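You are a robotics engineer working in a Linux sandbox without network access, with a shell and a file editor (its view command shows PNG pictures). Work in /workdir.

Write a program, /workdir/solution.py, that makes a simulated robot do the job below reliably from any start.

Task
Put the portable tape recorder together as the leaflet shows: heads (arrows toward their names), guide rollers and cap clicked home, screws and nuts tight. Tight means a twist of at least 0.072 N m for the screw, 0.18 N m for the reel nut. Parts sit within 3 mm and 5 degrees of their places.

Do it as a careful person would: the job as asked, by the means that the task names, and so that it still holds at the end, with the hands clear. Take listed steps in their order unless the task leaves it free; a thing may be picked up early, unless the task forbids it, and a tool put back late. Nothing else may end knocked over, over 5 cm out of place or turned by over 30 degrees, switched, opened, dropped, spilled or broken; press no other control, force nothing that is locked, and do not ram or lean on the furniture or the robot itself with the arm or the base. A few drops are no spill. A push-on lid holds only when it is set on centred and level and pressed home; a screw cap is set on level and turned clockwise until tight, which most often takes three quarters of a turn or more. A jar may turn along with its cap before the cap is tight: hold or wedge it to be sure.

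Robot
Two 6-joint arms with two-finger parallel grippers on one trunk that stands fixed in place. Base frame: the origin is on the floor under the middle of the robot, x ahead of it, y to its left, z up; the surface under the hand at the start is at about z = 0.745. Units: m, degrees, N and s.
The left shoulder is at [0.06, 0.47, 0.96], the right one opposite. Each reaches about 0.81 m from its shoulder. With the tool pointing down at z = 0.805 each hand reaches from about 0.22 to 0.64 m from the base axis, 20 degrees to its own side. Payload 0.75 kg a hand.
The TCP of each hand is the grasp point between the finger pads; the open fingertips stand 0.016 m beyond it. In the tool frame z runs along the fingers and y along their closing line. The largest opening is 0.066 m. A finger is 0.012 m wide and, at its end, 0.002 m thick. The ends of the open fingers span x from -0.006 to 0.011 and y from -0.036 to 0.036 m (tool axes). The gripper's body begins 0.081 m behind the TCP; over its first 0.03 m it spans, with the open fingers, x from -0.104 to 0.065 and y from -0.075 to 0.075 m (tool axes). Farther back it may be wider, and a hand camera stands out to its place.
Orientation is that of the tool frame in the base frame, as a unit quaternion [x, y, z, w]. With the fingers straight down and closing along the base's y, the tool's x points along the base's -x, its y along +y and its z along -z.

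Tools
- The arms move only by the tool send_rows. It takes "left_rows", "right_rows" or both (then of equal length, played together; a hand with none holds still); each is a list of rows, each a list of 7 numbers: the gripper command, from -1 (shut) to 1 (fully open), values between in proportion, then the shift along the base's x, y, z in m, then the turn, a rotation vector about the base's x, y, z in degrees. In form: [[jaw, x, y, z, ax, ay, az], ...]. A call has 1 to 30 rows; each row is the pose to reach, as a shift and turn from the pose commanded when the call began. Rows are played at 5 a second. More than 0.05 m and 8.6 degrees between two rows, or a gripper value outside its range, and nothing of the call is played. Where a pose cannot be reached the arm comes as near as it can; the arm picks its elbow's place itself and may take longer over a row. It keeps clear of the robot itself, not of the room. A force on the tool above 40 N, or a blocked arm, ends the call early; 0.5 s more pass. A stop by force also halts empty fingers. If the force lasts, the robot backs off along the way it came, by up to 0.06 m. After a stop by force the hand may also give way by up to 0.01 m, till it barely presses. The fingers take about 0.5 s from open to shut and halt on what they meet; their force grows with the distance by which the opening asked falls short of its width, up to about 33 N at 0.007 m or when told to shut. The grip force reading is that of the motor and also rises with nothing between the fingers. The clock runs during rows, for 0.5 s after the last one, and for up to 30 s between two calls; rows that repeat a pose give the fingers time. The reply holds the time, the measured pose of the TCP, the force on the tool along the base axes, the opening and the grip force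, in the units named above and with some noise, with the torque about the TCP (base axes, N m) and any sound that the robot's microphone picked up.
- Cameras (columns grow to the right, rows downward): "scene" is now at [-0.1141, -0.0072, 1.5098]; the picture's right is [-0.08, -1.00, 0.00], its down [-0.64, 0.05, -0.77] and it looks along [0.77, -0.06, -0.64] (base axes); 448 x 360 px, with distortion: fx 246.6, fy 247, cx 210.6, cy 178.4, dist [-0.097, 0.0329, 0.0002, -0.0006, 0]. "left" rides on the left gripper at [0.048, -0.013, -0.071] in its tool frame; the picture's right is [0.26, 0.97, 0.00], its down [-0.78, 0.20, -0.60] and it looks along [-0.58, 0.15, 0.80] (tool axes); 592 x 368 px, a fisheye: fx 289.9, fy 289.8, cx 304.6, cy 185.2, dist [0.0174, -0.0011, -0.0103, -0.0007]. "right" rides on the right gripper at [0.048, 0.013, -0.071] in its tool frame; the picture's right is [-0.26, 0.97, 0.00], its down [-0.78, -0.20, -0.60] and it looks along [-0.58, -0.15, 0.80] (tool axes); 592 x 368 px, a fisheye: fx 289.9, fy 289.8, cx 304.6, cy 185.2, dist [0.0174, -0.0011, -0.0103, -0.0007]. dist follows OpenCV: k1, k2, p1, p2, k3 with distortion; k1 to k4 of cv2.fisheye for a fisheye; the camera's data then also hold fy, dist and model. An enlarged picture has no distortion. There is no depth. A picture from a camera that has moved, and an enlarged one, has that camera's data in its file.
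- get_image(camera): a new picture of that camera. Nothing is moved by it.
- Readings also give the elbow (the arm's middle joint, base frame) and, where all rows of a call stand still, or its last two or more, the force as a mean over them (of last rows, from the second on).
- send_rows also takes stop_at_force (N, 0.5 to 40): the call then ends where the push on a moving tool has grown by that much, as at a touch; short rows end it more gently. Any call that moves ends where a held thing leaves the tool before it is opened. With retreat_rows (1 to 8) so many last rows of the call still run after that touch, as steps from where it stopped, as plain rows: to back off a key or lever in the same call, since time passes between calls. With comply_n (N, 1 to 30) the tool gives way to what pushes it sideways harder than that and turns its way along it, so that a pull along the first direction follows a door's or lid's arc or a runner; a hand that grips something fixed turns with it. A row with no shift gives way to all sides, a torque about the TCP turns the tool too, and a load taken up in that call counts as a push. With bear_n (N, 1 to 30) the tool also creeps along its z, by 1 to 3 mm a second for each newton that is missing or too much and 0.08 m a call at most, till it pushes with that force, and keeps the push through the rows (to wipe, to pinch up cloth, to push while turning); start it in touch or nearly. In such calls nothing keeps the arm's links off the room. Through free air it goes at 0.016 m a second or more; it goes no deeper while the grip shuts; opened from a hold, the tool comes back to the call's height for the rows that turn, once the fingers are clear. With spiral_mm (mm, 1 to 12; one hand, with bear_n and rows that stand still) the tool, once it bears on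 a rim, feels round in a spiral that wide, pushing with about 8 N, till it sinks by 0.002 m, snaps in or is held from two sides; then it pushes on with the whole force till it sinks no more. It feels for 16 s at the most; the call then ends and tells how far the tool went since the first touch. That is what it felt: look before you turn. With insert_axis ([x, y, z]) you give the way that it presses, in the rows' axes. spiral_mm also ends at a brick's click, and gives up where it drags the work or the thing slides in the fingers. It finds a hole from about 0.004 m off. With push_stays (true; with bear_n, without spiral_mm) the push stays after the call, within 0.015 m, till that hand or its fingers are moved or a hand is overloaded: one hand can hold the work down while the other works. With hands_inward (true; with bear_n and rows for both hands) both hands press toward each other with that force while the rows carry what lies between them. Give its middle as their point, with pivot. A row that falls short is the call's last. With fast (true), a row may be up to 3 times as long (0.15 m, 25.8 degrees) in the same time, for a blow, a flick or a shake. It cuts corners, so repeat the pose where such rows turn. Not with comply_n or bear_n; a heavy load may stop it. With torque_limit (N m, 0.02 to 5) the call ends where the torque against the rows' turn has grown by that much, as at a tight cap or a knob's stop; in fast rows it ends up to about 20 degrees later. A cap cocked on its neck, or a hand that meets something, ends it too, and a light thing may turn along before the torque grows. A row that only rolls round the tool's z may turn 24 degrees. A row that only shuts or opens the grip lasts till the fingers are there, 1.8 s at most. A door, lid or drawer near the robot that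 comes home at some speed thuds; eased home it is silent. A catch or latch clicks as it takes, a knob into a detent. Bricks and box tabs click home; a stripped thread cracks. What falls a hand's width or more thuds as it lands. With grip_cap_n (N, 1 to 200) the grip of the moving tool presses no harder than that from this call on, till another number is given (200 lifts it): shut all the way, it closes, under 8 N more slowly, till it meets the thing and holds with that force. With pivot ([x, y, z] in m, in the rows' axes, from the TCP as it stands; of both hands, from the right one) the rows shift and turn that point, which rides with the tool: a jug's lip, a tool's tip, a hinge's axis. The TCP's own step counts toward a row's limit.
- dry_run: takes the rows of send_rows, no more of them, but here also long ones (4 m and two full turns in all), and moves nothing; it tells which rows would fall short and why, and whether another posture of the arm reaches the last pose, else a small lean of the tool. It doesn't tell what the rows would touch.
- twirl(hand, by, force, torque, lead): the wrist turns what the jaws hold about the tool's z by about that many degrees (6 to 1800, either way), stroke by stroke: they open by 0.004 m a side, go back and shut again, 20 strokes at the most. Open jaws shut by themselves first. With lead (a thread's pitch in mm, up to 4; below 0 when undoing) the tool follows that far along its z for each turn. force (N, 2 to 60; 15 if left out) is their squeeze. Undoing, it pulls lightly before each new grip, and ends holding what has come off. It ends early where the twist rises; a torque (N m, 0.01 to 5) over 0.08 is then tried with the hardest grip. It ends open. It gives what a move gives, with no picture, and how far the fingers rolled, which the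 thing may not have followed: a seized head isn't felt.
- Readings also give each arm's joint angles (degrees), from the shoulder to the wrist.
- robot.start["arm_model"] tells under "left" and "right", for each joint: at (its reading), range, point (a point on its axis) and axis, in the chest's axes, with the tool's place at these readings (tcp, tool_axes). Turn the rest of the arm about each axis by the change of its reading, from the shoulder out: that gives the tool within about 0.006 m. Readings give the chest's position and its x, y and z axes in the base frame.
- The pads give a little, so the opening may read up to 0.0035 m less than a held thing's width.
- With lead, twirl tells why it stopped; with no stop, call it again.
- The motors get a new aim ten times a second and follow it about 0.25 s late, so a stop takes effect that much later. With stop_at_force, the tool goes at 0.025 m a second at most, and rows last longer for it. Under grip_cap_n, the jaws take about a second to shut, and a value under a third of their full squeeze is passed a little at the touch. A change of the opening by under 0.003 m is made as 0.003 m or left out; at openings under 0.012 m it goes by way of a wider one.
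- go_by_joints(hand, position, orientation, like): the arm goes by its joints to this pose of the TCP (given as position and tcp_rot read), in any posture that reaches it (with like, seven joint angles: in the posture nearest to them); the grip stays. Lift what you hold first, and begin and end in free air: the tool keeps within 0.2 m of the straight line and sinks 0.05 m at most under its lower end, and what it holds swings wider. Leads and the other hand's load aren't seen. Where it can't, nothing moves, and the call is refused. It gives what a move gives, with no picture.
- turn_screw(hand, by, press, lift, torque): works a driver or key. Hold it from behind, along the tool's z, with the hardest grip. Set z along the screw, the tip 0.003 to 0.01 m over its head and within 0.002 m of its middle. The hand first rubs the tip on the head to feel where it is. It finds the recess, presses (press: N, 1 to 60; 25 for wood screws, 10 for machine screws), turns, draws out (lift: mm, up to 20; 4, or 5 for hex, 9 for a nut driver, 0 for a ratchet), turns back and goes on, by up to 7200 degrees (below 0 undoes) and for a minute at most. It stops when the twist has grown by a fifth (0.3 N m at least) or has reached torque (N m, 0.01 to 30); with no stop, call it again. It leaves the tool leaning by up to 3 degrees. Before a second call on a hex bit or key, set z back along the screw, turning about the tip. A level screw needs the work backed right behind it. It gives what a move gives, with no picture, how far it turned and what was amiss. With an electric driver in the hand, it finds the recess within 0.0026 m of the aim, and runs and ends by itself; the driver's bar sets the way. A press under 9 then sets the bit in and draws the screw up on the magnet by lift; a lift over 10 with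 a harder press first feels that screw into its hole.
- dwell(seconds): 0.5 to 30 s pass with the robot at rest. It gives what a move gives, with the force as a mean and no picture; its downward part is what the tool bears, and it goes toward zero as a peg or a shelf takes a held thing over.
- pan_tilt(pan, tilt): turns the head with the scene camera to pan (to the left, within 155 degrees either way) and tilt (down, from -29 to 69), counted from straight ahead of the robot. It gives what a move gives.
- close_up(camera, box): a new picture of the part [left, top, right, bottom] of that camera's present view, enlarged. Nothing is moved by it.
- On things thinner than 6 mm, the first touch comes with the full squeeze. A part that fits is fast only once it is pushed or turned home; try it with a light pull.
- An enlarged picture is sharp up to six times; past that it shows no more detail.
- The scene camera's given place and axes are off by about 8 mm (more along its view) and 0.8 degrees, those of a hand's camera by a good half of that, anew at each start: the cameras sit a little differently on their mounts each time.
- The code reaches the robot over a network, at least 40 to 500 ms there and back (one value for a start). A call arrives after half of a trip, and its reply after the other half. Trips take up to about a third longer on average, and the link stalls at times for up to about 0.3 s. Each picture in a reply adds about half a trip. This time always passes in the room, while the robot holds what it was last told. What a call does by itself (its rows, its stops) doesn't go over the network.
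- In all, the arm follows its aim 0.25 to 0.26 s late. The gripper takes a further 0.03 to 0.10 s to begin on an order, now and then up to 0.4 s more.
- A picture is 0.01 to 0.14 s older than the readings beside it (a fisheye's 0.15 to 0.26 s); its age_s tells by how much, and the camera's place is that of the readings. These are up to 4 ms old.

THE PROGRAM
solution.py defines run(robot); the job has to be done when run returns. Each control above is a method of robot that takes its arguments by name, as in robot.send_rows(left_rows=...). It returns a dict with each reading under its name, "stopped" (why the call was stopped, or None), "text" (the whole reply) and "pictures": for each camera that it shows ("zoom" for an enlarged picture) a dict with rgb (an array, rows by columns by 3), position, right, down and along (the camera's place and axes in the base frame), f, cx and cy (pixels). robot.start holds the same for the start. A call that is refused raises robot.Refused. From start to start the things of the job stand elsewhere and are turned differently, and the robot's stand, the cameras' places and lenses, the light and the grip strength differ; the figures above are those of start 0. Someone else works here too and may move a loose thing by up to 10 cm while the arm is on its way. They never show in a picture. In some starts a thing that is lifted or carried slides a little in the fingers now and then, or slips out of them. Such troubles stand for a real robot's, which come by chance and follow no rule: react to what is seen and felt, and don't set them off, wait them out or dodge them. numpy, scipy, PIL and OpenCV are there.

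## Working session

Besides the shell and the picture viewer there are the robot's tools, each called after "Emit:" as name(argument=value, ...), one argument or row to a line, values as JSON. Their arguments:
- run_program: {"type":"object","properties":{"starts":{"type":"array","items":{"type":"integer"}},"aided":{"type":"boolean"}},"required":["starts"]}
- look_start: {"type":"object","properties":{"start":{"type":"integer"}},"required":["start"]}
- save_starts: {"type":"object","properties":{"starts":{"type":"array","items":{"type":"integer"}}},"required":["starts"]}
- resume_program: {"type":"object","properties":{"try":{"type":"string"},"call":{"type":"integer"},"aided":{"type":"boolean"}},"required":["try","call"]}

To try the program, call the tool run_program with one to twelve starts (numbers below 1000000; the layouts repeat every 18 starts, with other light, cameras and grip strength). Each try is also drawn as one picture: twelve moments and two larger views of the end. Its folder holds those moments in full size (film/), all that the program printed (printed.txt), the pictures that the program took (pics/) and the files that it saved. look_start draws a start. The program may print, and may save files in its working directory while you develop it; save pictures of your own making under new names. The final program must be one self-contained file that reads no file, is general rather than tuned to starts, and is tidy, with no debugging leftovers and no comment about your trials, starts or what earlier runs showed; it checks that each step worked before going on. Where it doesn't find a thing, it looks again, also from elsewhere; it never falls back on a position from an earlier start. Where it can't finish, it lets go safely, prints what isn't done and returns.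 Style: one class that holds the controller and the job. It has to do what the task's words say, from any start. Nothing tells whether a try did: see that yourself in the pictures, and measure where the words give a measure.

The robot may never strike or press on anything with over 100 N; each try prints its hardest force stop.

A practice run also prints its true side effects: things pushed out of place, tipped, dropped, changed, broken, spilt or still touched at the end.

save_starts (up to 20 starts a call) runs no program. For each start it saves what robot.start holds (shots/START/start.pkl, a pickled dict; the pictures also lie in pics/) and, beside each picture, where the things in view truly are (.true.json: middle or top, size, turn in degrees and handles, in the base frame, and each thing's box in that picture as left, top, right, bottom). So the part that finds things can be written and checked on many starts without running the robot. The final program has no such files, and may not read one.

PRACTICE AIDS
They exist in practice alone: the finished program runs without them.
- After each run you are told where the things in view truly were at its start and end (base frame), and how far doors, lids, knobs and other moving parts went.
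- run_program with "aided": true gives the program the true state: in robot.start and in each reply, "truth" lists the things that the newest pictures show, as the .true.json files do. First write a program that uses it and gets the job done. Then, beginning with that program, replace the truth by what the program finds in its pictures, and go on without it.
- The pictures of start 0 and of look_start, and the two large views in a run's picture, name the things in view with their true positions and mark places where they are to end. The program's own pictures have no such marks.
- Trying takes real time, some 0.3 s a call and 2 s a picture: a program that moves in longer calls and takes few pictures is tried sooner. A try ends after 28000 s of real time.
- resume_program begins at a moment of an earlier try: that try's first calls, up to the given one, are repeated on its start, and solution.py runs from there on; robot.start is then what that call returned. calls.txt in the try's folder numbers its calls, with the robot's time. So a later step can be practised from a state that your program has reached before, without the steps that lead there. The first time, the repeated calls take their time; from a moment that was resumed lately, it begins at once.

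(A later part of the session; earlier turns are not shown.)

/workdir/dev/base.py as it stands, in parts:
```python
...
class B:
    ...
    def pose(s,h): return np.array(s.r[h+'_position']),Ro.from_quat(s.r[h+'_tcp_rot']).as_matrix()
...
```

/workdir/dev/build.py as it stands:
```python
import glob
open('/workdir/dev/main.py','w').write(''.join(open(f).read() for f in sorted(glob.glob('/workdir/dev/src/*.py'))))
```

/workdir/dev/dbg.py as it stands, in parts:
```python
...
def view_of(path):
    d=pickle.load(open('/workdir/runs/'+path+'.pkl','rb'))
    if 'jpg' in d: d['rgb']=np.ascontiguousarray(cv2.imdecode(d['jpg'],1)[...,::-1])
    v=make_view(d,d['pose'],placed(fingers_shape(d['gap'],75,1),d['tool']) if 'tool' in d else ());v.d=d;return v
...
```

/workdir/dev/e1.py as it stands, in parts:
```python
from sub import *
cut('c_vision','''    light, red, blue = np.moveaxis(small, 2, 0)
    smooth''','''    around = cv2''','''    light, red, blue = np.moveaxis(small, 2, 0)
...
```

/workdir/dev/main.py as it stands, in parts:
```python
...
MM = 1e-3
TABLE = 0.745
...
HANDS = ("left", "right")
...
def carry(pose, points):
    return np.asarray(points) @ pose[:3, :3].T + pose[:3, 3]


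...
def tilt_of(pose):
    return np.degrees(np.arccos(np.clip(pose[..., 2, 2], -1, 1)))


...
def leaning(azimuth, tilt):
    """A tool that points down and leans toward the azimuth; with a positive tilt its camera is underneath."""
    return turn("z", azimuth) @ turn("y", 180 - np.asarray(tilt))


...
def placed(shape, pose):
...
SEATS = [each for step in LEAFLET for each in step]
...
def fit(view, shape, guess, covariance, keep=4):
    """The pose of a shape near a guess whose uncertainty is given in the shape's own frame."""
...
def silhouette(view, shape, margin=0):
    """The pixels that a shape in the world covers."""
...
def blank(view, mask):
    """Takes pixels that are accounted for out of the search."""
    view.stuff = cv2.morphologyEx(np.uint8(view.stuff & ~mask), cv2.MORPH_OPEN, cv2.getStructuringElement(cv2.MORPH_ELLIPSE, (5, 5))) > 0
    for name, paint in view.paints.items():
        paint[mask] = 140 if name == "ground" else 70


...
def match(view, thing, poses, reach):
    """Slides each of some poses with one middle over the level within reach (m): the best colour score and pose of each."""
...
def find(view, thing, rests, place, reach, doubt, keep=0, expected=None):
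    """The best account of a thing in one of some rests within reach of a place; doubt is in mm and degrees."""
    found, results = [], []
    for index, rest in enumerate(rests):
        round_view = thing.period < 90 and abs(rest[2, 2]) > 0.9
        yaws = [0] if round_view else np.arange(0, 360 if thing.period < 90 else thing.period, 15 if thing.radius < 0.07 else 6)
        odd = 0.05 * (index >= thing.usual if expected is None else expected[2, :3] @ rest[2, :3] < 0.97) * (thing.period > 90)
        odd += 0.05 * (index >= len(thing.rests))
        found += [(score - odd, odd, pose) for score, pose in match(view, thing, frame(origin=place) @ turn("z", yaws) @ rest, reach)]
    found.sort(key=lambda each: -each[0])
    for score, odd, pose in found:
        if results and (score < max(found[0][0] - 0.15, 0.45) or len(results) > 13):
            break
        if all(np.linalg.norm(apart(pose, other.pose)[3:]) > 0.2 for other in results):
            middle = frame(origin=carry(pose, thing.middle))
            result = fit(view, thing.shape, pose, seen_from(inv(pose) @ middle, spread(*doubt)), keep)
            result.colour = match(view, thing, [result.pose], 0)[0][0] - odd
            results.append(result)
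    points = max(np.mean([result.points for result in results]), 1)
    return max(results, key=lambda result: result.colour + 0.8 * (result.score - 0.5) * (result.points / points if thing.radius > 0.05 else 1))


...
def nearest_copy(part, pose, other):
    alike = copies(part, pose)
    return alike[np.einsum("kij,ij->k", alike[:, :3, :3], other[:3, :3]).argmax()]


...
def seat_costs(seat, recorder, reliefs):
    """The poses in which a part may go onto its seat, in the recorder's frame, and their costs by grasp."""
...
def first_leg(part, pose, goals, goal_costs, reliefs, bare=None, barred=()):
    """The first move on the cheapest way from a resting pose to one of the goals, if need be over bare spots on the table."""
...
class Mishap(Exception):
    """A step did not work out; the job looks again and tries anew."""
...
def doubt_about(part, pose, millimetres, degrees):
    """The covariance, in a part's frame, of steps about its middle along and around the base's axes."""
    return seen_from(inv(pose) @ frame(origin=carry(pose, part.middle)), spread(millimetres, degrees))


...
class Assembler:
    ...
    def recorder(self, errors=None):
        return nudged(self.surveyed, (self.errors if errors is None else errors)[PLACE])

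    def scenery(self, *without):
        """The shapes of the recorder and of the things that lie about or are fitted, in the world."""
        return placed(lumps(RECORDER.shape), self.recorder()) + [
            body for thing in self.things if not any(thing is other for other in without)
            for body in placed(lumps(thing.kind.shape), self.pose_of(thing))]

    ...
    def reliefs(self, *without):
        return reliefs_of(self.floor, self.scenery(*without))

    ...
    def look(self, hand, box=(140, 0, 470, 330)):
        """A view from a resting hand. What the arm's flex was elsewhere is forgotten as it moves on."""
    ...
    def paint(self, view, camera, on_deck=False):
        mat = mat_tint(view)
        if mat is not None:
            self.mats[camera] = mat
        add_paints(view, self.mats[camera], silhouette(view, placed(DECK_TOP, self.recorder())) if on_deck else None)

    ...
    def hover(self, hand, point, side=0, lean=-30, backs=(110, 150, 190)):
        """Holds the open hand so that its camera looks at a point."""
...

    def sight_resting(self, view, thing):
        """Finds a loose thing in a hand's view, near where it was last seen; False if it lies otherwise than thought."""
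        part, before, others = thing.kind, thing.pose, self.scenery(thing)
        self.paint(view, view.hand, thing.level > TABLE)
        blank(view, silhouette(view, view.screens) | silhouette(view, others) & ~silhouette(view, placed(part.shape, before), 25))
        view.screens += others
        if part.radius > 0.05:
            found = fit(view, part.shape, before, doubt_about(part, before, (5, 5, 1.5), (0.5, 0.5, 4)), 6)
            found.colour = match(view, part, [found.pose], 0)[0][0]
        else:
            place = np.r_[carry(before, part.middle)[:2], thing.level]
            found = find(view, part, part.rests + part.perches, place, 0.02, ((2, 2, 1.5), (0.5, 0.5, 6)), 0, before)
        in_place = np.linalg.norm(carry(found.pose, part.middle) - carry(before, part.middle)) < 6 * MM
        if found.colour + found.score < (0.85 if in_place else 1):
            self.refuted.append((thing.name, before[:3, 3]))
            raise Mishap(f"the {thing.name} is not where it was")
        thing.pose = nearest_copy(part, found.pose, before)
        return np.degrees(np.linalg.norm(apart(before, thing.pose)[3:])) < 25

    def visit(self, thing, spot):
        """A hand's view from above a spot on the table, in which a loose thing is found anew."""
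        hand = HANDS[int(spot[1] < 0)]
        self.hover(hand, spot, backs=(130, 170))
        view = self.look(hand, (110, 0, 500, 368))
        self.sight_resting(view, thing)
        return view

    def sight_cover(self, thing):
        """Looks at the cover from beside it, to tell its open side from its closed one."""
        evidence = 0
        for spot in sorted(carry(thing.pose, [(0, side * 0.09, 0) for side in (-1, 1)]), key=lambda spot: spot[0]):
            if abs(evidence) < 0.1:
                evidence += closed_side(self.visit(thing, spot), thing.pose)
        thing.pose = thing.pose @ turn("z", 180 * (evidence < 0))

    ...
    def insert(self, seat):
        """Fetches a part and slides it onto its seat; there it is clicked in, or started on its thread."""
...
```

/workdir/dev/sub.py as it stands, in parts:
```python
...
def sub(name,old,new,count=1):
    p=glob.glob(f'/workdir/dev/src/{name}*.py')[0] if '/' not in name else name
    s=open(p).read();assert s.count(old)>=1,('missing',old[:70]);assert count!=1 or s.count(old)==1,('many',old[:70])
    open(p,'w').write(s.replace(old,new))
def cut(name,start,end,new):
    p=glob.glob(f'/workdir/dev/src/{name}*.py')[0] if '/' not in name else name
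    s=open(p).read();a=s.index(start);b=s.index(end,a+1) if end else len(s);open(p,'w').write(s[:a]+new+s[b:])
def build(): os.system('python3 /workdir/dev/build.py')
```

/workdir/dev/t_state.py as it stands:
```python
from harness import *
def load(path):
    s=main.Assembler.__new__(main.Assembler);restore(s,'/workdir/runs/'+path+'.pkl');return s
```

View /workdir/dev/m.png

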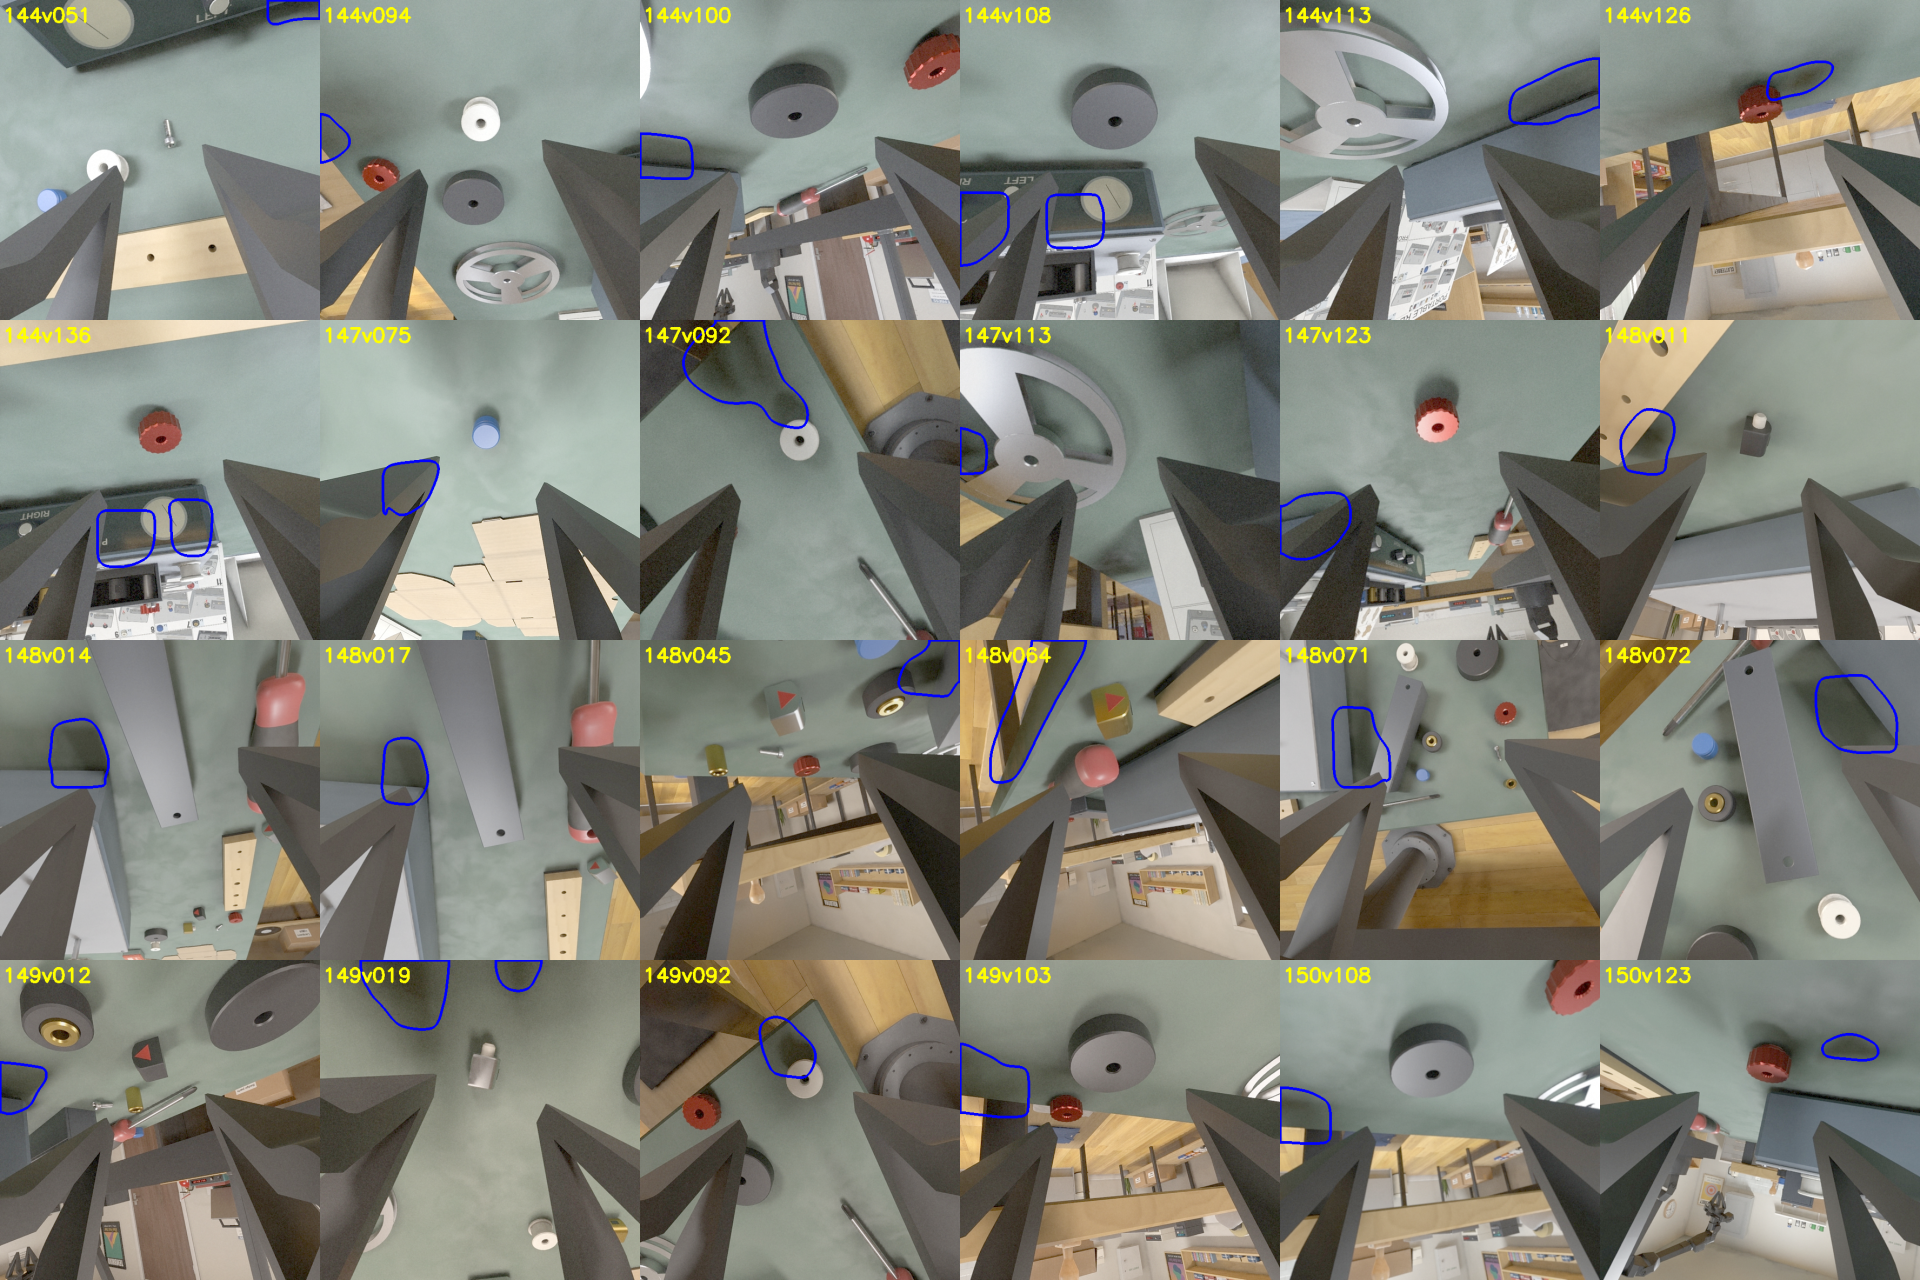

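```bash
cd /workdir/dev; cat t158.py; grep -v '##' ../runs/029_start158/log.txt | sed -n 20,80p | cut -c1-220; cat src/b_shapes.py
```

```text
from t_state import *
s=load('029_start158/state0039');th=next(t for t in s.things if t.name=='erase head');part=th.kind
print(carry(th.pose,part.middle),tilt_of(th.pose),th.pose[:3,:3].round(2))
ims=[]
for n,hand in(('v008','left'),('v010','right'),('v014','left')):
    v=view_of('029_start158/'+n);v.hand=hand;s.mats=dict(v.d['mats']);others=s.scenery(th);before=th.pose
    s.paint(v,hand);print(n,s.mats[hand])
    blank(v, silhouette(v, v.screens) | silhouette(v, others) & ~silhouette(v, placed(part.shape, before), 25));v.screens+=others
    place=np.r_[carry(before,part.middle)[:2],TABLE]
    for i,r in enumerate(part.rests+part.perches):
        k=SimpleNamespace(**part.__dict__);k.usual=9;k.rests=[r]
        f=find(v,k,[r],place,.02,((2,2,1.5),(.5,.5,6)),0);print('  ',i,round(f.colour,2),round(f.score,2),carry(f.pose,part.middle)*1e3,round(tilt_of(f.pose)),f.pose[:3,2].round(2))
        if i in(5,6):
            im=draw(v,part.shape,f.pose,None,(0,255,0),7);x,y=np.int32(pixels(v,place+(0,0,.012))).clip(100,490);ims.append(cv2.resize(im[y-100:y+100,x-100:x+100],(500,500),interpolation=cv2.INTER_CUBIC))
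sheet(ims,3)
    78 look right -> v007
    78   fingers True 0.92 155 [ 0.  0. -0.  0. -0.  0.]
    78   rec True 0.84 386 [-0.2  0.7 -0.   0.1  0.2 -0.1]
    78   things 0.74 block:1.34 emeel:1.41 emeel:1.27 reble:1.51 reble:1.35 hever:1.23 scver:1.22 caeve:1.30 guler:1.38 piler:1.29 renut:1.39 renut:1.34 rocap:1.41 plead:1.37 screw:1.26 guler:1.25 reead:1.18 screw:1.14 e
    78 SURVEY 19 rec [589.5  66.6 814.1] -93.4 err [-0.6  0.3 -0.2  1.3 -1.5  2.8] [ 0.5  0.1 -0.  -2.1 -0.6  0.5] [ -2.7 -29.6  -0.4   0.   -0.   -0. ] cpu 41.13 MB 292
    78 ===== erase head 0 insert
    78 state at call 39
    78 ===== erase head 0 insert
    78 state at call 39
    78 TAKE erase head left lean 135 cost 9.72 rise 0.0 last False end [418.  304.  763.4] 60 180 tilts 45 45 cpu 45.42
   119 look left -> v008
   119   rest erase head NO 0.4 0.07 moved [31.5 -7.4  0.4] at [347.7 167.  754.5] tilt 90.0
   119 MISHAP erase head: the erase head is not where it was
   119    in ['run', 'advance', 'insert', 'fetch', 'take', 'sight_resting', 'sight_resting']
   120   grip 58.1 -> 58.0 0.1
   126 overview [1922  696] -> v009
   126   spot 0.86 [601.9  60.7 830.1] -93.4
   126   things 0.74 block:1.33 emeel:1.41 emeel:1.26 reble:1.51 reble:1.36 hever:1.22 scver:1.21 caeve:1.27 guler:1.38 renut:1.40 renut:1.34 rocap:1.40 screw:1.28 plead:1.37 piler:1.27 guler:1.24 reead:1.18 screw:1.14 e
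   126   things 0.81 screw:1.09
   126 SURVEY 19 rec [589.5  66.6 814.1] -93.4 err [-0.6  0.3 -0.2  1.3 -1.5  2.8] [ 0.5  0.1 -0.  -2.1 -0.6  0.5] [ -2.7 -29.6  -0.4   0.   -0.   -0. ] cpu 72.0 MB 340
   126 ===== erase head 0 insert
   126 state at call 60
   126 TAKE erase head right lean 140 cost 10.59 rise 5.32 last False end [ 410.  -280.   763.4] 75 180 tilts 50 40 cpu 73.99
   165 look right -> v010
   165   rest erase head NO 0.47 0.18 moved [-2.  16.9  0.1] at [309.4 187.8 754.6] tilt 89.96
   165 MISHAP erase head: the erase head is not where it was
   165    in ['run', 'advance', 'insert', 'fetch', 'take', 'sight_resting', 'sight_resting']
   166   grip 58.1 -> 58.0 0.1
   173 overview [1922  696] -> v011
   173   spot 0.85 [601.9  60.7 830.2] -93.42
   173   things 0.74 block:1.33 emeel:1.41 emeel:1.27 reble:1.50 reble:1.35 hever:1.23 scver:1.21 guler:1.38 piler:1.28 renut:1.40 renut:1.34 rocap:1.41 plead:1.37 caeve:1.27 guler:1.24 screw:1.24 reead:1.19 screw:1.14
   173   things 0.81 screw:1.03
   173 SURVEY 18 rec [589.5  66.6 814.1] -93.4 err [-0.6  0.3 -0.2  1.3 -1.5  2.8] [ 0.5  0.1 -0.  -2.1 -0.6  0.5] [ -2.7 -29.6  -0.4   0.   -0.   -0. ] cpu 99.8 MB 344
   173 ===== erase head 0 insert
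   173 state at call 79
   206 look left -> v012
   206   things 0.74 
   210 look left -> v013
   210   things 0.74 
   215 look left -> v014
   215   things 0.74 
   221 look left -> v015
   221   things 0.74 
   240 look right -> v016
   240   things 0.74 
   246 look right -> v017
   246   things 0.74 
   251 look right -> v018
   251   things 0.74 
   251 MISHAP erase head: the erase head is nowhere to be seen
   251    in ['run', 'advance', 'insert', 'fetch', 'search']
   252   grip 66 -> 66.1 0.1
   258 overview [1922  696] -> v019
   258   spot 0.86 [601.8  60.7 830.2] -93.41
   258   things 0.74 block:1.33 emeel:1.41 emeel:1.26 reble:1.50 reble:1.35 hever:1.23 scver:1.21 guler:1.38 piler:1.27 renut:1.41 renut:1.34 rocap:1.41 plead:1.37 caeve:1.26 screw:1.25 guler:1.24 reead:1.19 screw:1.15
   258   things 0.81 screw:1.08
   258 SURVEY 18 rec [589.5  66.6 814.1] -93.4 err [-0.6  0.3 -0.2  1.3 -1.5  2.8] [ 0.5  0.1 -0.  -2.1 -0.6  0.5] [ -2.7 -29.6  -0.4   0.   -0.   -0. ] cpu 137.0 MB 349
   258 ===== erase head 0 insert
   258 state at call 118
   292 look left -> v020
   292   things 0.74 


# ---------------------------------------------------------------- shapes
# A shape is a list of pieces. A piece has edges to look for (rows of two ends, the normals of the two faces that meet
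# there, and whether the edge is sharp), or it is a convex lump that hides things, or a painted patch.

def piece(points, edges=np.zeros((0, 13)), planes=None, paint=None, facing=None):
    return [SimpleNamespace(points=points, edges=edges, planes=planes, paint=paint, facing=facing)]


def disc(radius, x=0, y=0, corners=24):
    angle = np.arange(corners) * 2 * np.pi / corners
    return np.c_[x + radius * np.cos(angle), y + radius * np.sin(angle)]


def oblong(x0, x1, y0, y1):
    return np.array([[x0, y0], [x1, y0], [x1, y1], [x0, y1]], float)


def level(outline, z):
    return np.c_[outline, np.full(len(outline), float(z))] * MM


def lump(points, paint=None):
    return piece(points, planes=np.unique(ConvexHull(points).equations.round(6), axis=0), paint=paint)


def core(radius, z0, z1, paint=None, x=0, y=0):
    """The inside of a turned body: it hides and is painted, but has no edges of its own."""
    ring = disc(radius - 0.1, x, y, 32 if radius > 20 else 16)
    return lump(np.vstack([level(ring, z0), level(ring, z1)]), paint)


def mark(outline, z, paint=None):
    """A closed line on a face that looks up."""
    ring = level(outline, z)
    up = np.tile((0., 0., 1.), (len(ring), 1))
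    return piece(ring, np.c_[ring, np.roll(ring, -1, 0), up, up, up[:, 2]], paint=paint, facing=up[0])


def loft(low, high, paint=None, rims=(True, True), creases=True):
    """The convex body between two level rings of corners that run anticlockwise."""
    next_low, next_high, one = np.roll(low, -1, 0), np.roll(high, -1, 0), np.ones((len(low), 1))
    side = unit(np.cross(next_low - low, high - low))
    before = np.roll(side, 1, 0)
    edges = [np.c_[low, high, side, before, creases & ((side * before).sum(1) < 0.8)]]
    if rims[0]:
        edges.append(np.c_[low, next_low, side, one * (0, 0, -1), one * creases])
    if rims[1]:
        edges.append(np.c_[high, next_high, side, one * (0, 0, 1), one * creases])
    body = lump(np.vstack([low, high]), paint)
    body[0].edges = np.vstack(edges)
    return body


def prism(outline, z0, z1, paint=None, **options):
    return loft(level(outline, z0), level(outline, z1), paint, **options)


def lathe(profile, x=0, y=0):
    """The edges of a turned surface. Its profile (radius, z) has the material on its left; its ends are not edges."""
    profile = np.array(profile, float)
    corners = int(np.clip(12 * np.sqrt(profile[:, 0].max()), 20, 96))
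    angle, one = (np.arange(corners) + 0.5) * 2 * np.pi / corners, np.ones((corners, 1))
    steps = unit(np.diff(profile, axis=0))
    faces = [np.c_[dz * np.cos(angle), dz * np.sin(angle), -dr * one] for dr, dz in steps]
    rings = [level(disc(radius, x, y, corners), z) for radius, z in profile]
    edges = [np.c_[rings[i], np.roll(rings[i], -1, 0), faces[i - 1], faces[i], one] for i in range(1, len(steps))]
    edges += [np.c_[rings[i], rings[i + 1], faces[i], np.roll(faces[i], 1, 0), 0 * one]
              for i in range(len(steps)) if steps[i, 1] > 0.1]
    return piece(np.vstack(rings), np.vstack(edges))


def placed(shape, pose):
    axes, moved = pose[:3, :3], []
    for old in shape:
        edges, planes = old.edges, old.planes
        edges = np.c_[carry(pose, edges[:, :3]), carry(pose, edges[:, 3:6]),
                      edges[:, 6:9] @ axes.T, edges[:, 9:12] @ axes.T, edges[:, 12]]
        if planes is not None:
            normals = planes[:, :3] @ axes.T
            planes = np.c_[normals, planes[:, 3] - normals @ pose[:3, 3]]
        moved += piece(carry(pose, old.points), edges, planes, old.paint, None if old.facing is None else axes @ old.facing)
    return moved


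def lumps(shape):
    return [each for each in shape if each.planes is not None]


def corners_of(shape):
    return np.vstack([each.points for each in lumps(shape)])


def barrel(radius, z0, z1):
    return [(0, z0), (radius - 0.8, z0), (radius, z0 + 0.8), (radius, z1 - 0.8), (radius - 0.8, z1)]


def bore(radius, top):
    return [(radius + 0.8, top), (radius, top - 0.8), (radius, top - 5)]


def pin(radius, z0, z1, x, y):
    return (lathe([(radius, z0), (radius, z1 - 1), (radius - 1, z1), (0, z1)], x, y)
            + core(radius, z0, z1 - 0.9, None, x, y))


def head_shape(paint):
    half = np.array([(1.5, -8.8), (4, -8.5), (6.4, -7.6), (8.3, -6), (9, -3.3), (9, 8.8)])
    plan = np.r_[half, half[::-1] * (-1, 1)]
    body = prism(plan, 0.5, 18.4, paint) + mark(0.94 * plan, 19) + prism(oblong(-2, 2, -9.2, -8), 5.5, 13.5)
    peg = lathe([(0, -7.8), (2, -7.8), (4, -5.9), (3.8, 0)]) + core(3.87, -6.2, 0, "white") + core(2, -7.7, -6, "white")
    return body + peg + mark([(0, -7.1), (5.2, 2), (-5.2, 2)], 19.2, "red")


def cover_shape():
    holes = mark(disc(3.15, -64), 34) + mark(disc(3.15, 64), 34)
    walls = prism(oblong(-75, -72, -16.5, 16.5), 0, 34, "dark") + prism(oblong(72, 75, -16.5, 16.5), 0, 34, "dark")
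    for wall in walls:
        wall.edges = wall.edges[np.minimum(wall.edges[:, 2], wall.edges[:, 5]) < 30 * MM]
    top = prism(oblong(-75, 75, -16.5, 16.5), 31, 34, "slate", rims=(False, True))
    back = prism(oblong(-75, 75, 14, 16.5), 0, 31, "dark", rims=(True, False))
    return top + walls + back + holes


def reel_shape():
    shape = lathe([(9, 11)] + bore(4.3, 11)) + core(63.5, 9.8, 10.1, "steel") + core(22, 0.1, 10)
    for z in (1.3, 11):
        shape += lathe([(55, z - 1.3), (63.5, z - 1.3), (63.5, z), (55, z)])
    outer, inner = np.radians(np.linspace(15.75, 104.25, 12)), np.radians(np.linspace(91.5, 28.5, 8))
    window = mark(np.r_[np.c_[np.cos(outer), np.sin(outer)] * 55, np.c_[np.cos(inner), np.sin(inner)] * 21.2], 11, "gap")
    return shape + [each for angle in (0, 120, 240) for each in placed(window, turn("z", angle))]


def guide_shape():
    profile = barrel(12.5, 0, 18)
    profile[3:3] = [(12.5, 2.1), (10.4, 2.8), (10.4, 15.2), (12.5, 15.9)]
    return (lathe(profile + bore(3.2, 18))
            + core(12.5, 0.9, 2, "white") + core(10.4, 1, 17, "white") + core(12.5, 16, 17.1, "white"))


def screw_shape():
    return (lathe([(0, 0), (1.65, 0), (2.5, 0.85), (2.5, 15), (4.5, 15), (4.5, 19.5), (4, 20), (0, 20)])
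            + core(2.5, 0.3, 15, "steel") + core(4.5, 15, 19.6, "steel"))


def pinch_roller_shape():
    return (lathe(barrel(14, 2, 14) + [(8.3, 14), (7.5, 13.2)]) + lathe(barrel(7.5, 13, 16)[2:] + bore(3.3, 16))
            + core(14, 2.5, 13.3, "dark") + core(7.5, 0, 15.1) + mark(disc(7.5), 15.2, "gold") + mark(disc(3.3), 15.2, "dark"))


def recorder_shape():
    """In the recorder's frame: the middle of the deck, x to the right and y to the back."""
    shape = mark(oblong(-148, 148, -103, 103), 0, "deck")
    shape += lump(np.vstack([level(oblong(-150, 150, -105, 105), z) for z in (-69.5, -2.5)]
                            + [level(oblong(-148, 148, -103, 103), 0)]), "dark")
    shape += lump(np.vstack([level(oblong(-50, 115, -117, -105), z) for z in (-46, -22)]))
    shape += prism(oblong(-89, 53, -73, -47), 0, 8, "dark")
    for side in (-1, 1):
        shape += lathe([(3.9, 0), (3.9, 23.5), (0, 23.5)], 72 * side, 42) + core(3.9, 0, 23.4, None, 72 * side, 42)
        shape += pin(2.6, 23.5, 36.5, 72 * side, 42) + pin(2.92, 0, 17.3, 126 * side, -50)
        shape += mark(disc(2.87, 140.4 * side, 95), 0) + mark(disc(2.87, 140.4 * side, -95), 0)
    shape += pin(2.92, 0, 22, 85, -57) + pin(2.92, 0, 24, 85, -81)
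    for x in (-52, -18, 16):
        shape += mark(disc(4.07, x, -60), 8)
    for x in (-82, 46):
        shape += lathe([(6.5, 8), (6.5, 30.7), (0, 30.7)], x, -60) + core(6.5, 8, 30.6, None, x, -60)
        shape += mark(disc(2.45, x, -60), 30.7)
    shape += lump(np.vstack([level(oblong(-70, 34, -93, -81), z) for z in (-1, 0.05)]))
    for x0, x1 in ((-69, -35), (-35, -1.4), (-1.4, 33)):
        shape += mark(oblong(x0, x1, -91.6, -82.1), 0)
    return shape


def finger_rings(gap, side, z, margin=0.0, shutting=0):
    """A finger's cross-section (mm) at a height z of the tool frame; its tip is at z = 16."""
    back = 16 - z
    inner, outer = max(gap - shutting, 0) / 2 + 0.094 * back - margin, gap / 2 + 1.57 + 0.443 * back + margin
    return oblong(-2.08 - 0.358 * back - margin, 7.9 + 0.19 * back + margin, *sorted((side * inner, side * outer)))


def fingers_shape(gap, length=38, margin=0.0):
    return [each for side in (-1, 1) for each in loft(
        level(finger_rings(gap, side, 16 - length, margin), 16 - length),
        level(finger_rings(gap, side, 16, margin), 16 + margin), rims=(False, True), creases=False)]


def hand_points(gap):
    """Points all over the hand in the tool frame, as it shuts by 10 mm: those near the fingertips, and the rest."""
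    def rim(ring, z, count):
        return np.vstack([level(np.linspace(a, b, count, endpoint=False), z) for a, b in zip(ring, np.roll(ring, -1, 0))])

    tips = [rim(finger_rings(gap, side, z, shutting=10), z, 2 + (z < 10)) for side in (-1, 1) for z in (16, 12, 8, 3, -3, -10)]
    rest = [rim(finger_rings(gap, side, z, shutting=10), z, 3) for side in (-1, 1) for z in (-20, -32, -44, -56)]
    rest += [rim(oblong(-20, 20, -75, 75), z, 8) for z in (-81, -100)]
    rest += [rim(oblong(46, 65, -22, 22), z, 3) for z in (-73, -92)]
    rest += [rim(oblong(x - 10, x, -22, 22), z, 3) for x, z in ((-95, -96), (-75, -104), (-55, -113), (-104, -117))]
    rest += [rim(oblong(-32, 32, -32, 32), z, 2) for z in (-130, -170, -210)]
    return np.vstack(tips), np.vstack(rest)


# ---------------------------------------------------------------- parts
# A part's frame lies on its axis, with z up as it is fitted. The fingers take it across `width` at the height `grip`
# and may reach `room` past that. It leads with its end at `lead`, and is the same after a turn by `period`.

def kind(shape, width=0, grip=0, room=6, bite=9, period=10, lead=0, rests=((0, 0),), perches=(), usual=1, sides=(0,),
         offset=0, scale=None):
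    corners = corners_of(shape)
    middle = np.array([0, 0, (corners[:, 2].min() + corners[:, 2].max()) / 2])

    def lying(tilt, side):
        pose = turn("y", tilt) @ turn("z", side) @ frame(origin=-middle)
        return frame(origin=(0, 0, -carry(pose, corners)[:, 2].min())) @ pose

    radius = np.linalg.norm(corners - middle, axis=1).max()
    holds = np.array([turn("z", side) @ shift(0, offset, grip) @ turn("z", flip) for side in sides for flip in (0, 180)])
    return SimpleNamespace(shape=shape, width=width, room=room, bite=bite, period=period, lead=lead, holds=holds,
                           rests=[lying(*each) for each in rests], perches=[lying(*each) for each in perches], usual=usual,
                           middle=middle, radius=radius, scale=scale or radius / MM)


UPRIGHT, LYING, INVERTED = (0, 0), (90, 0), (180, 0)
HEAD = dict(width=18, grip=8.5, room=7, bite=2, period=360, lead=-8, rests=(LYING, (90, 180), (90, -90), INVERTED),
            perches=((90, 90), (116, 0), (116, 180)), usual=2, sides=(0, 90))
KINDS = {
    "erase head": kind(head_shape("dark"), **HEAD),
    "record head": kind(head_shape("silver"), **HEAD),
    "playback head": kind(head_shape("gold"), **HEAD),
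    "head cover": kind(cover_shape(), 33, 32, period=360, scale=35),
    "screw": kind(screw_shape(), 9, 17.5, 3.3, rests=((81, 0),), perches=(INVERTED,), scale=7),
    "capstan sleeve": kind(lathe(barrel(7, 0, 20) + bore(3.3, 20)) + core(7, 0.5, 19.1, "gold")
                           + mark(disc(3.3), 19.2, "dark"), 14, 14, perches=(LYING,)),
    "pinch roller": kind(pinch_roller_shape(), 28, 11, 4, perches=(LYING,)),
    "roller cap": kind(lathe(barrel(9, 0, 12) + [(0, 12)]) + core(9, 0.5, 11.3, "blue"), 18, 8, perches=(LYING, INVERTED)),
    "guide roller": kind(guide_shape(), 25, 14, 7, perches=(LYING,)),
    "reel table": kind(lathe(barrel(27, 0, 14) + bore(4.3, 14)) + core(27, 0.5, 13.1, "dark"), 54, 9, 7),
    "empty reel": kind(reel_shape(), 8.5, 9, 7, period=120, sides=(-30, -50, -10), offset=59.25),
    "reel nut": kind(lathe([(0, 5), (13.1, 5), (13.1, 15)] + bore(3.3, 15)) + core(13.1, 5, 14.8, "red")
                     + core(7, 0, 5, "red"), 26.5, 10.5, 7, perches=(LYING, INVERTED)),
}
CLUTTER = {
    "block": kind(prism(oblong(-100, 100, -18, 18), 0, 10, "gold"), period=180, scale=35),
    "screwdriver": kind(placed(lathe([(3, -115), (3, -10), (12, -10), (16, 50), (15, 85), (0, 90)]) + core(3, -115, -10, "steel")
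                               + core(14, -10, 15, "red") + core(16, 15, 75, "dark") + core(15, 75, 90, "red"), turn("y", 90)),
                        period=360, scale=30),
}
THINGS = {**KINDS, **CLUTTER}
RECORDER = kind(recorder_shape(), period=360, scale=120)
DECK_TOP = prism(oblong(-148, 148, -103, 103), -1, 0)
PIN_PAIRS = [(72, 42, 16), (126, -50, 13)]


def seat(name, x, y, z, mouth, rest=0, task="set", pitch=0, through=None):
    """A part's place in the recorder's frame, the height at which it meets its pin or hole, and how far above its
    place it stops until it is pressed or screwed home."""
    return SimpleNamespace(name=name, pose=shift(x, y, z), clear=mouth - z - KINDS[name].lead, rest=rest, task=task, pitch=pitch,
                           through=through)


LEAFLET = [
    [seat(name, x, -60, 8, 8, 6.5, "click") for name, x in (("erase head", -52), ("record head", -18), ("playback head", 16))],
    [seat("head cover", -18, -60, 0, 31)],
    [seat("screw", x, -60, 19, 34, 5, "screw", 0.8, "head cover") for x in (-82, 46)],
    [seat("capstan sleeve", 85, -57, 0, 22), seat("pinch roller", 85, -81, 0, 24), seat("roller cap", 85, -81, 16, 24, 4, "click")],
    [seat("guide roller", x, -50, 0, 17.3, 5, "click") for x in (-126, 126)],
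    [seat("reel table", x, 42, 0, 36.5) for x in (-72, 72)],
    [seat("empty reel", x, 42, 14, 36.5) for x in (-72, 72)],
    [seat("reel nut", x, 42, 25, 36.5, 5.5, "screw", 1) for x in (-72, 72)],
]
SEATS = [each for step in LEAFLET for each in step]
```

```bash
cd /workdir/dev; python3 t158.py; cat t_state.py
```

```text
[0.32 0.17 0.75] 90.01537657516522 [[-0.   -0.02 -1.  ]
 [ 0.    1.   -0.02]
 [ 1.   -0.   -0.  ]]
v008 [ 4.8  -0.1  -0.15]
   0 0.39 0.09 [347.53 167.12 753.74] 90 [-0.02 -1.   -0.  ]
   1 0.41 0.07 [347.76 166.87 754.32] 90 [ 0.95  0.31 -0.  ]
   2 0.4 0.04 [347.46 167.55 754.11] 90 [ 0.97  0.26 -0.  ]
   3 0.36 0.08 [347.81 168.79 758.69] 180 [-0. -0. -1.]
   4 0.37 0.03 [347.48 167.69 754.6 ] 90 [ 0.86 -0.5   0.  ]
   5 0.39 0.49 [318.66 175.03 759.55] 116 [-0.9   0.04 -0.44]
   6 0.39 0.67 [318.83 174.93 759.64] 116 [-0.9   0.04 -0.44]
v010 [ 4.89 -0.13 -0.08]
   0 0.44 0.18 [309.45 195.43 753.87] 90 [ 0.02  1.   -0.  ]
   1 0.45 0.25 [308.44 193.69 753.68] 90 [ 0.04  1.   -0.  ]
   2 0.43 0.19 [309.38 196.12 753.93] 90 [-0.01  1.   -0.  ]
   3 0.45 0.18 [308.25 197.58 757.79] 180 [-0.  0. -1.]
   4 0.42 0.21 [309.9  188.37 753.98] 90 [-0.07  1.    0.  ]
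   5 0.43 0.2 [310.02 185.09 757.82] 116 [ 0.01  0.9  -0.44]
   6 0.43 0.19 [309.78 184.16 759.41] 116 [ 0.11  0.89 -0.44]
v014 [ 4.9  -0.11 -0.11]
   0 0.64 0.45 [311.97 178.2  753.98] 90 [-0.03 -1.    0.  ]
   1 0.67 0.41 [315.53 173.08 754.01] 90 [-0.98  0.18  0.  ]
   2 0.63 0.44 [312.26 169.88 753.75] 90 [ 0.03  1.   -0.  ]
   3 0.63 0.39 [312.17 173.08 758.04] 180 [-0. -0. -1.]
   4 0.66 0.38 [315.15 173.51 754.05] 90 [-1.    0.08  0.  ]
   5 0.67 0.52 [317.94 173.68 758.76] 116 [-0.9   0.05 -0.44]
   6 0.66 0.52 [318.28 173.35 758.86] 116 [-0.9   0.04 -0.44]
from harness import *
def load(path):
    s=main.Assembler.__new__(main.Assembler);restore(s,'/workdir/runs/'+path+'.pkl');return s
```

```bash
cd /workdir/dev; python3 - <<'E'
from sub import *
sub('c_vision','''        odd += 0.05 * (index >= len(thing.rests))
''','''        odd += 0.05 * any(rest is perch for perch in thing.perches)
''')
cut('e_robot','    def sight_resting(self, view, thing):','    def sight_cover(','''    def sight_resting(self, view, thing):
        """Finds a loose thing in a hand's view, near where it was last seen; False if it does not show there."""
        part, before, others = thing.kind, thing.pose, self.scenery(thing)
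        self.paint(view, view.hand, thing.level > TABLE)
        blank(view, silhouette(view, view.screens) | silhouette(view, others) & ~silhouette(view, placed(part.shape, before), 25))
        view.screens += others
        if part.radius > 0.05:
            found = fit(view, part.shape, before, doubt_about(part, before, (5, 5, 1.5), (0.5, 0.5, 4)), 6)
            found.colour = match(view, part, [found.pose], 0)[0][0]
        else:
            rests = part.rests + part.perches
            where = np.r_[carry(before, part.middle)[:2], thing.level], 0.02, ((2, 2, 1.5), (0.5, 0.5, 6)), 0, before
            found = find(view, part, rests, *where)
            if found.score < 0.55:
                found = max([found] + [find(view, part, [rest], *where) for rest in rests],
                            key=lambda each: each.colour + 0.8 * each.score)
        in_place = np.linalg.norm(carry(found.pose, part.middle) - carry(before, part.middle)) < 8 * MM
        shows = found.colour + found.score > (0.85 if in_place else 1) and found.score > 0.42 * (thing.level > TABLE)
        if shows:
            thing.pose = nearest_copy(part, found.pose, before)
        return shows

    def visit(self, thing, spot, backs=(80, 110, 150)):
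        """A hand's view from above a spot on the table, in which a loose thing is found anew."""
        hand = HANDS[int(spot[1] < 0)]
        self.hover(hand, spot, backs=backs)
        view = self.look(hand, (110, 0, 500, 368))
        if not self.sight_resting(view, thing):
            self.refuted.append((thing.name, thing.pose[:3, 3]))
            raise Mishap(f"the {thing.name} is not where it was")
        return view

''')
print(open('sub.py').read())
build()
E
grep -n "def sight_cover" -B3 -A10 main.py; python3 - <<'E'
import sys; sys.path.insert(0,'/workdir/dev')
from t_state import *
s=load('029_start158/state0039');th=next(t for t in s.things if t.name=='erase head');part=th.kind
b=th.pose.copy()
for n,hand in(('v014','left'),('v010','right'),('v008','left')):
    th.pose=b.copy();v=view_of('029_start158/'+n);v.hand=hand;s.mats=dict(v.d['mats'])
    t0=time.process_time();print(n,s.sight_resting(v,th),carry(th.pose,part.middle)*1e3,tilt_of(th.pose),time.process_time()-t0)
seat=SEATS[0]
for i in range(4):
    rel=s.reliefs(th);goals,costs=seat_costs(seat,s.recorder(),rel)
    leg=first_leg(part,th.pose,s.recorder()@goals,costs,rel,s.bare)
    print(leg.hand,leg.lean,leg.cost,leg.rise,leg.last,leg.end[:3,3]*1e3,tilt_of(leg.end),'tilts',round(180-tilt_of(leg.start@leg.hold@leaning(0,leg.lean))),round(180-tilt_of(leg.end@leg.hold@leaning(0,leg.lean))))
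    th.pose=leg.end
    if leg.last: break
E
```

```text
"""usage: from sub import sub; sub('e_robot', old, new)"""
import glob,os
def sub(name,old,new,count=1):
    p=glob.glob(f'/workdir/dev/src/{name}*.py')[0] if '/' not in name else name
    s=open(p).read();assert s.count(old)>=1,('missing',old[:70]);assert count!=1 or s.count(old)==1,('many',old[:70])
    open(p,'w').write(s.replace(old,new))
def cut(name,start,end,new):
    p=glob.glob(f'/workdir/dev/src/{name}*.py')[0] if '/' not in name else name
    s=open(p).read();a=s.index(start);b=s.index(end,a+1) if end else len(s);open(p,'w').write(s[:a]+new+s[b:])
def build(): os.system('python3 /workdir/dev/build.py')

1598-            raise Mishap(f"the {thing.name} is not where it was")
1599-        return view
1600-
1601:    def sight_cover(self, thing):
1602-        """Looks at the cover from beside it, to tell its open side from its closed one."""
1603-        evidence = 0
1604-        for spot in sorted(carry(thing.pose, [(0, side * 0.09, 0) for side in (-1, 1)]), key=lambda spot: spot[0]):
1605-            if abs(evidence) < 0.1:
1606-                evidence += closed_side(self.visit(thing, spot), thing.pose)
1607-        thing.pose = thing.pose @ turn("z", 180 * (evidence < 0))
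1608-
1609-    def take(self, thing, leg):
1610-        """Grips a resting thing as planned, after two looks from ever nearer; False if it lies otherwise than thought."""
1611-        hand, part = leg.hand, thing.kind
v014 True [315.53 173.08 754.01] 89.99486626648256 2.529797306
v010 False [316.15 174.39 754.01] 90.01537657516522 0.5419781399999999
v008 True [318.83 174.93 759.64] 115.81357218585866 0.5671633270000003
left -140 8.851419668909795 0.0 False [418.  304.  763.4] 180.0 tilts 24 40
left 140 5.470047746493785 0.0 False [424.62 298.83 753.8 ] 90.0 tilts 40 50
left -50 1.615634222012864 0.0 True [532.68 122.1  822.03] 0.05155305160499736 tilts 40 50
```

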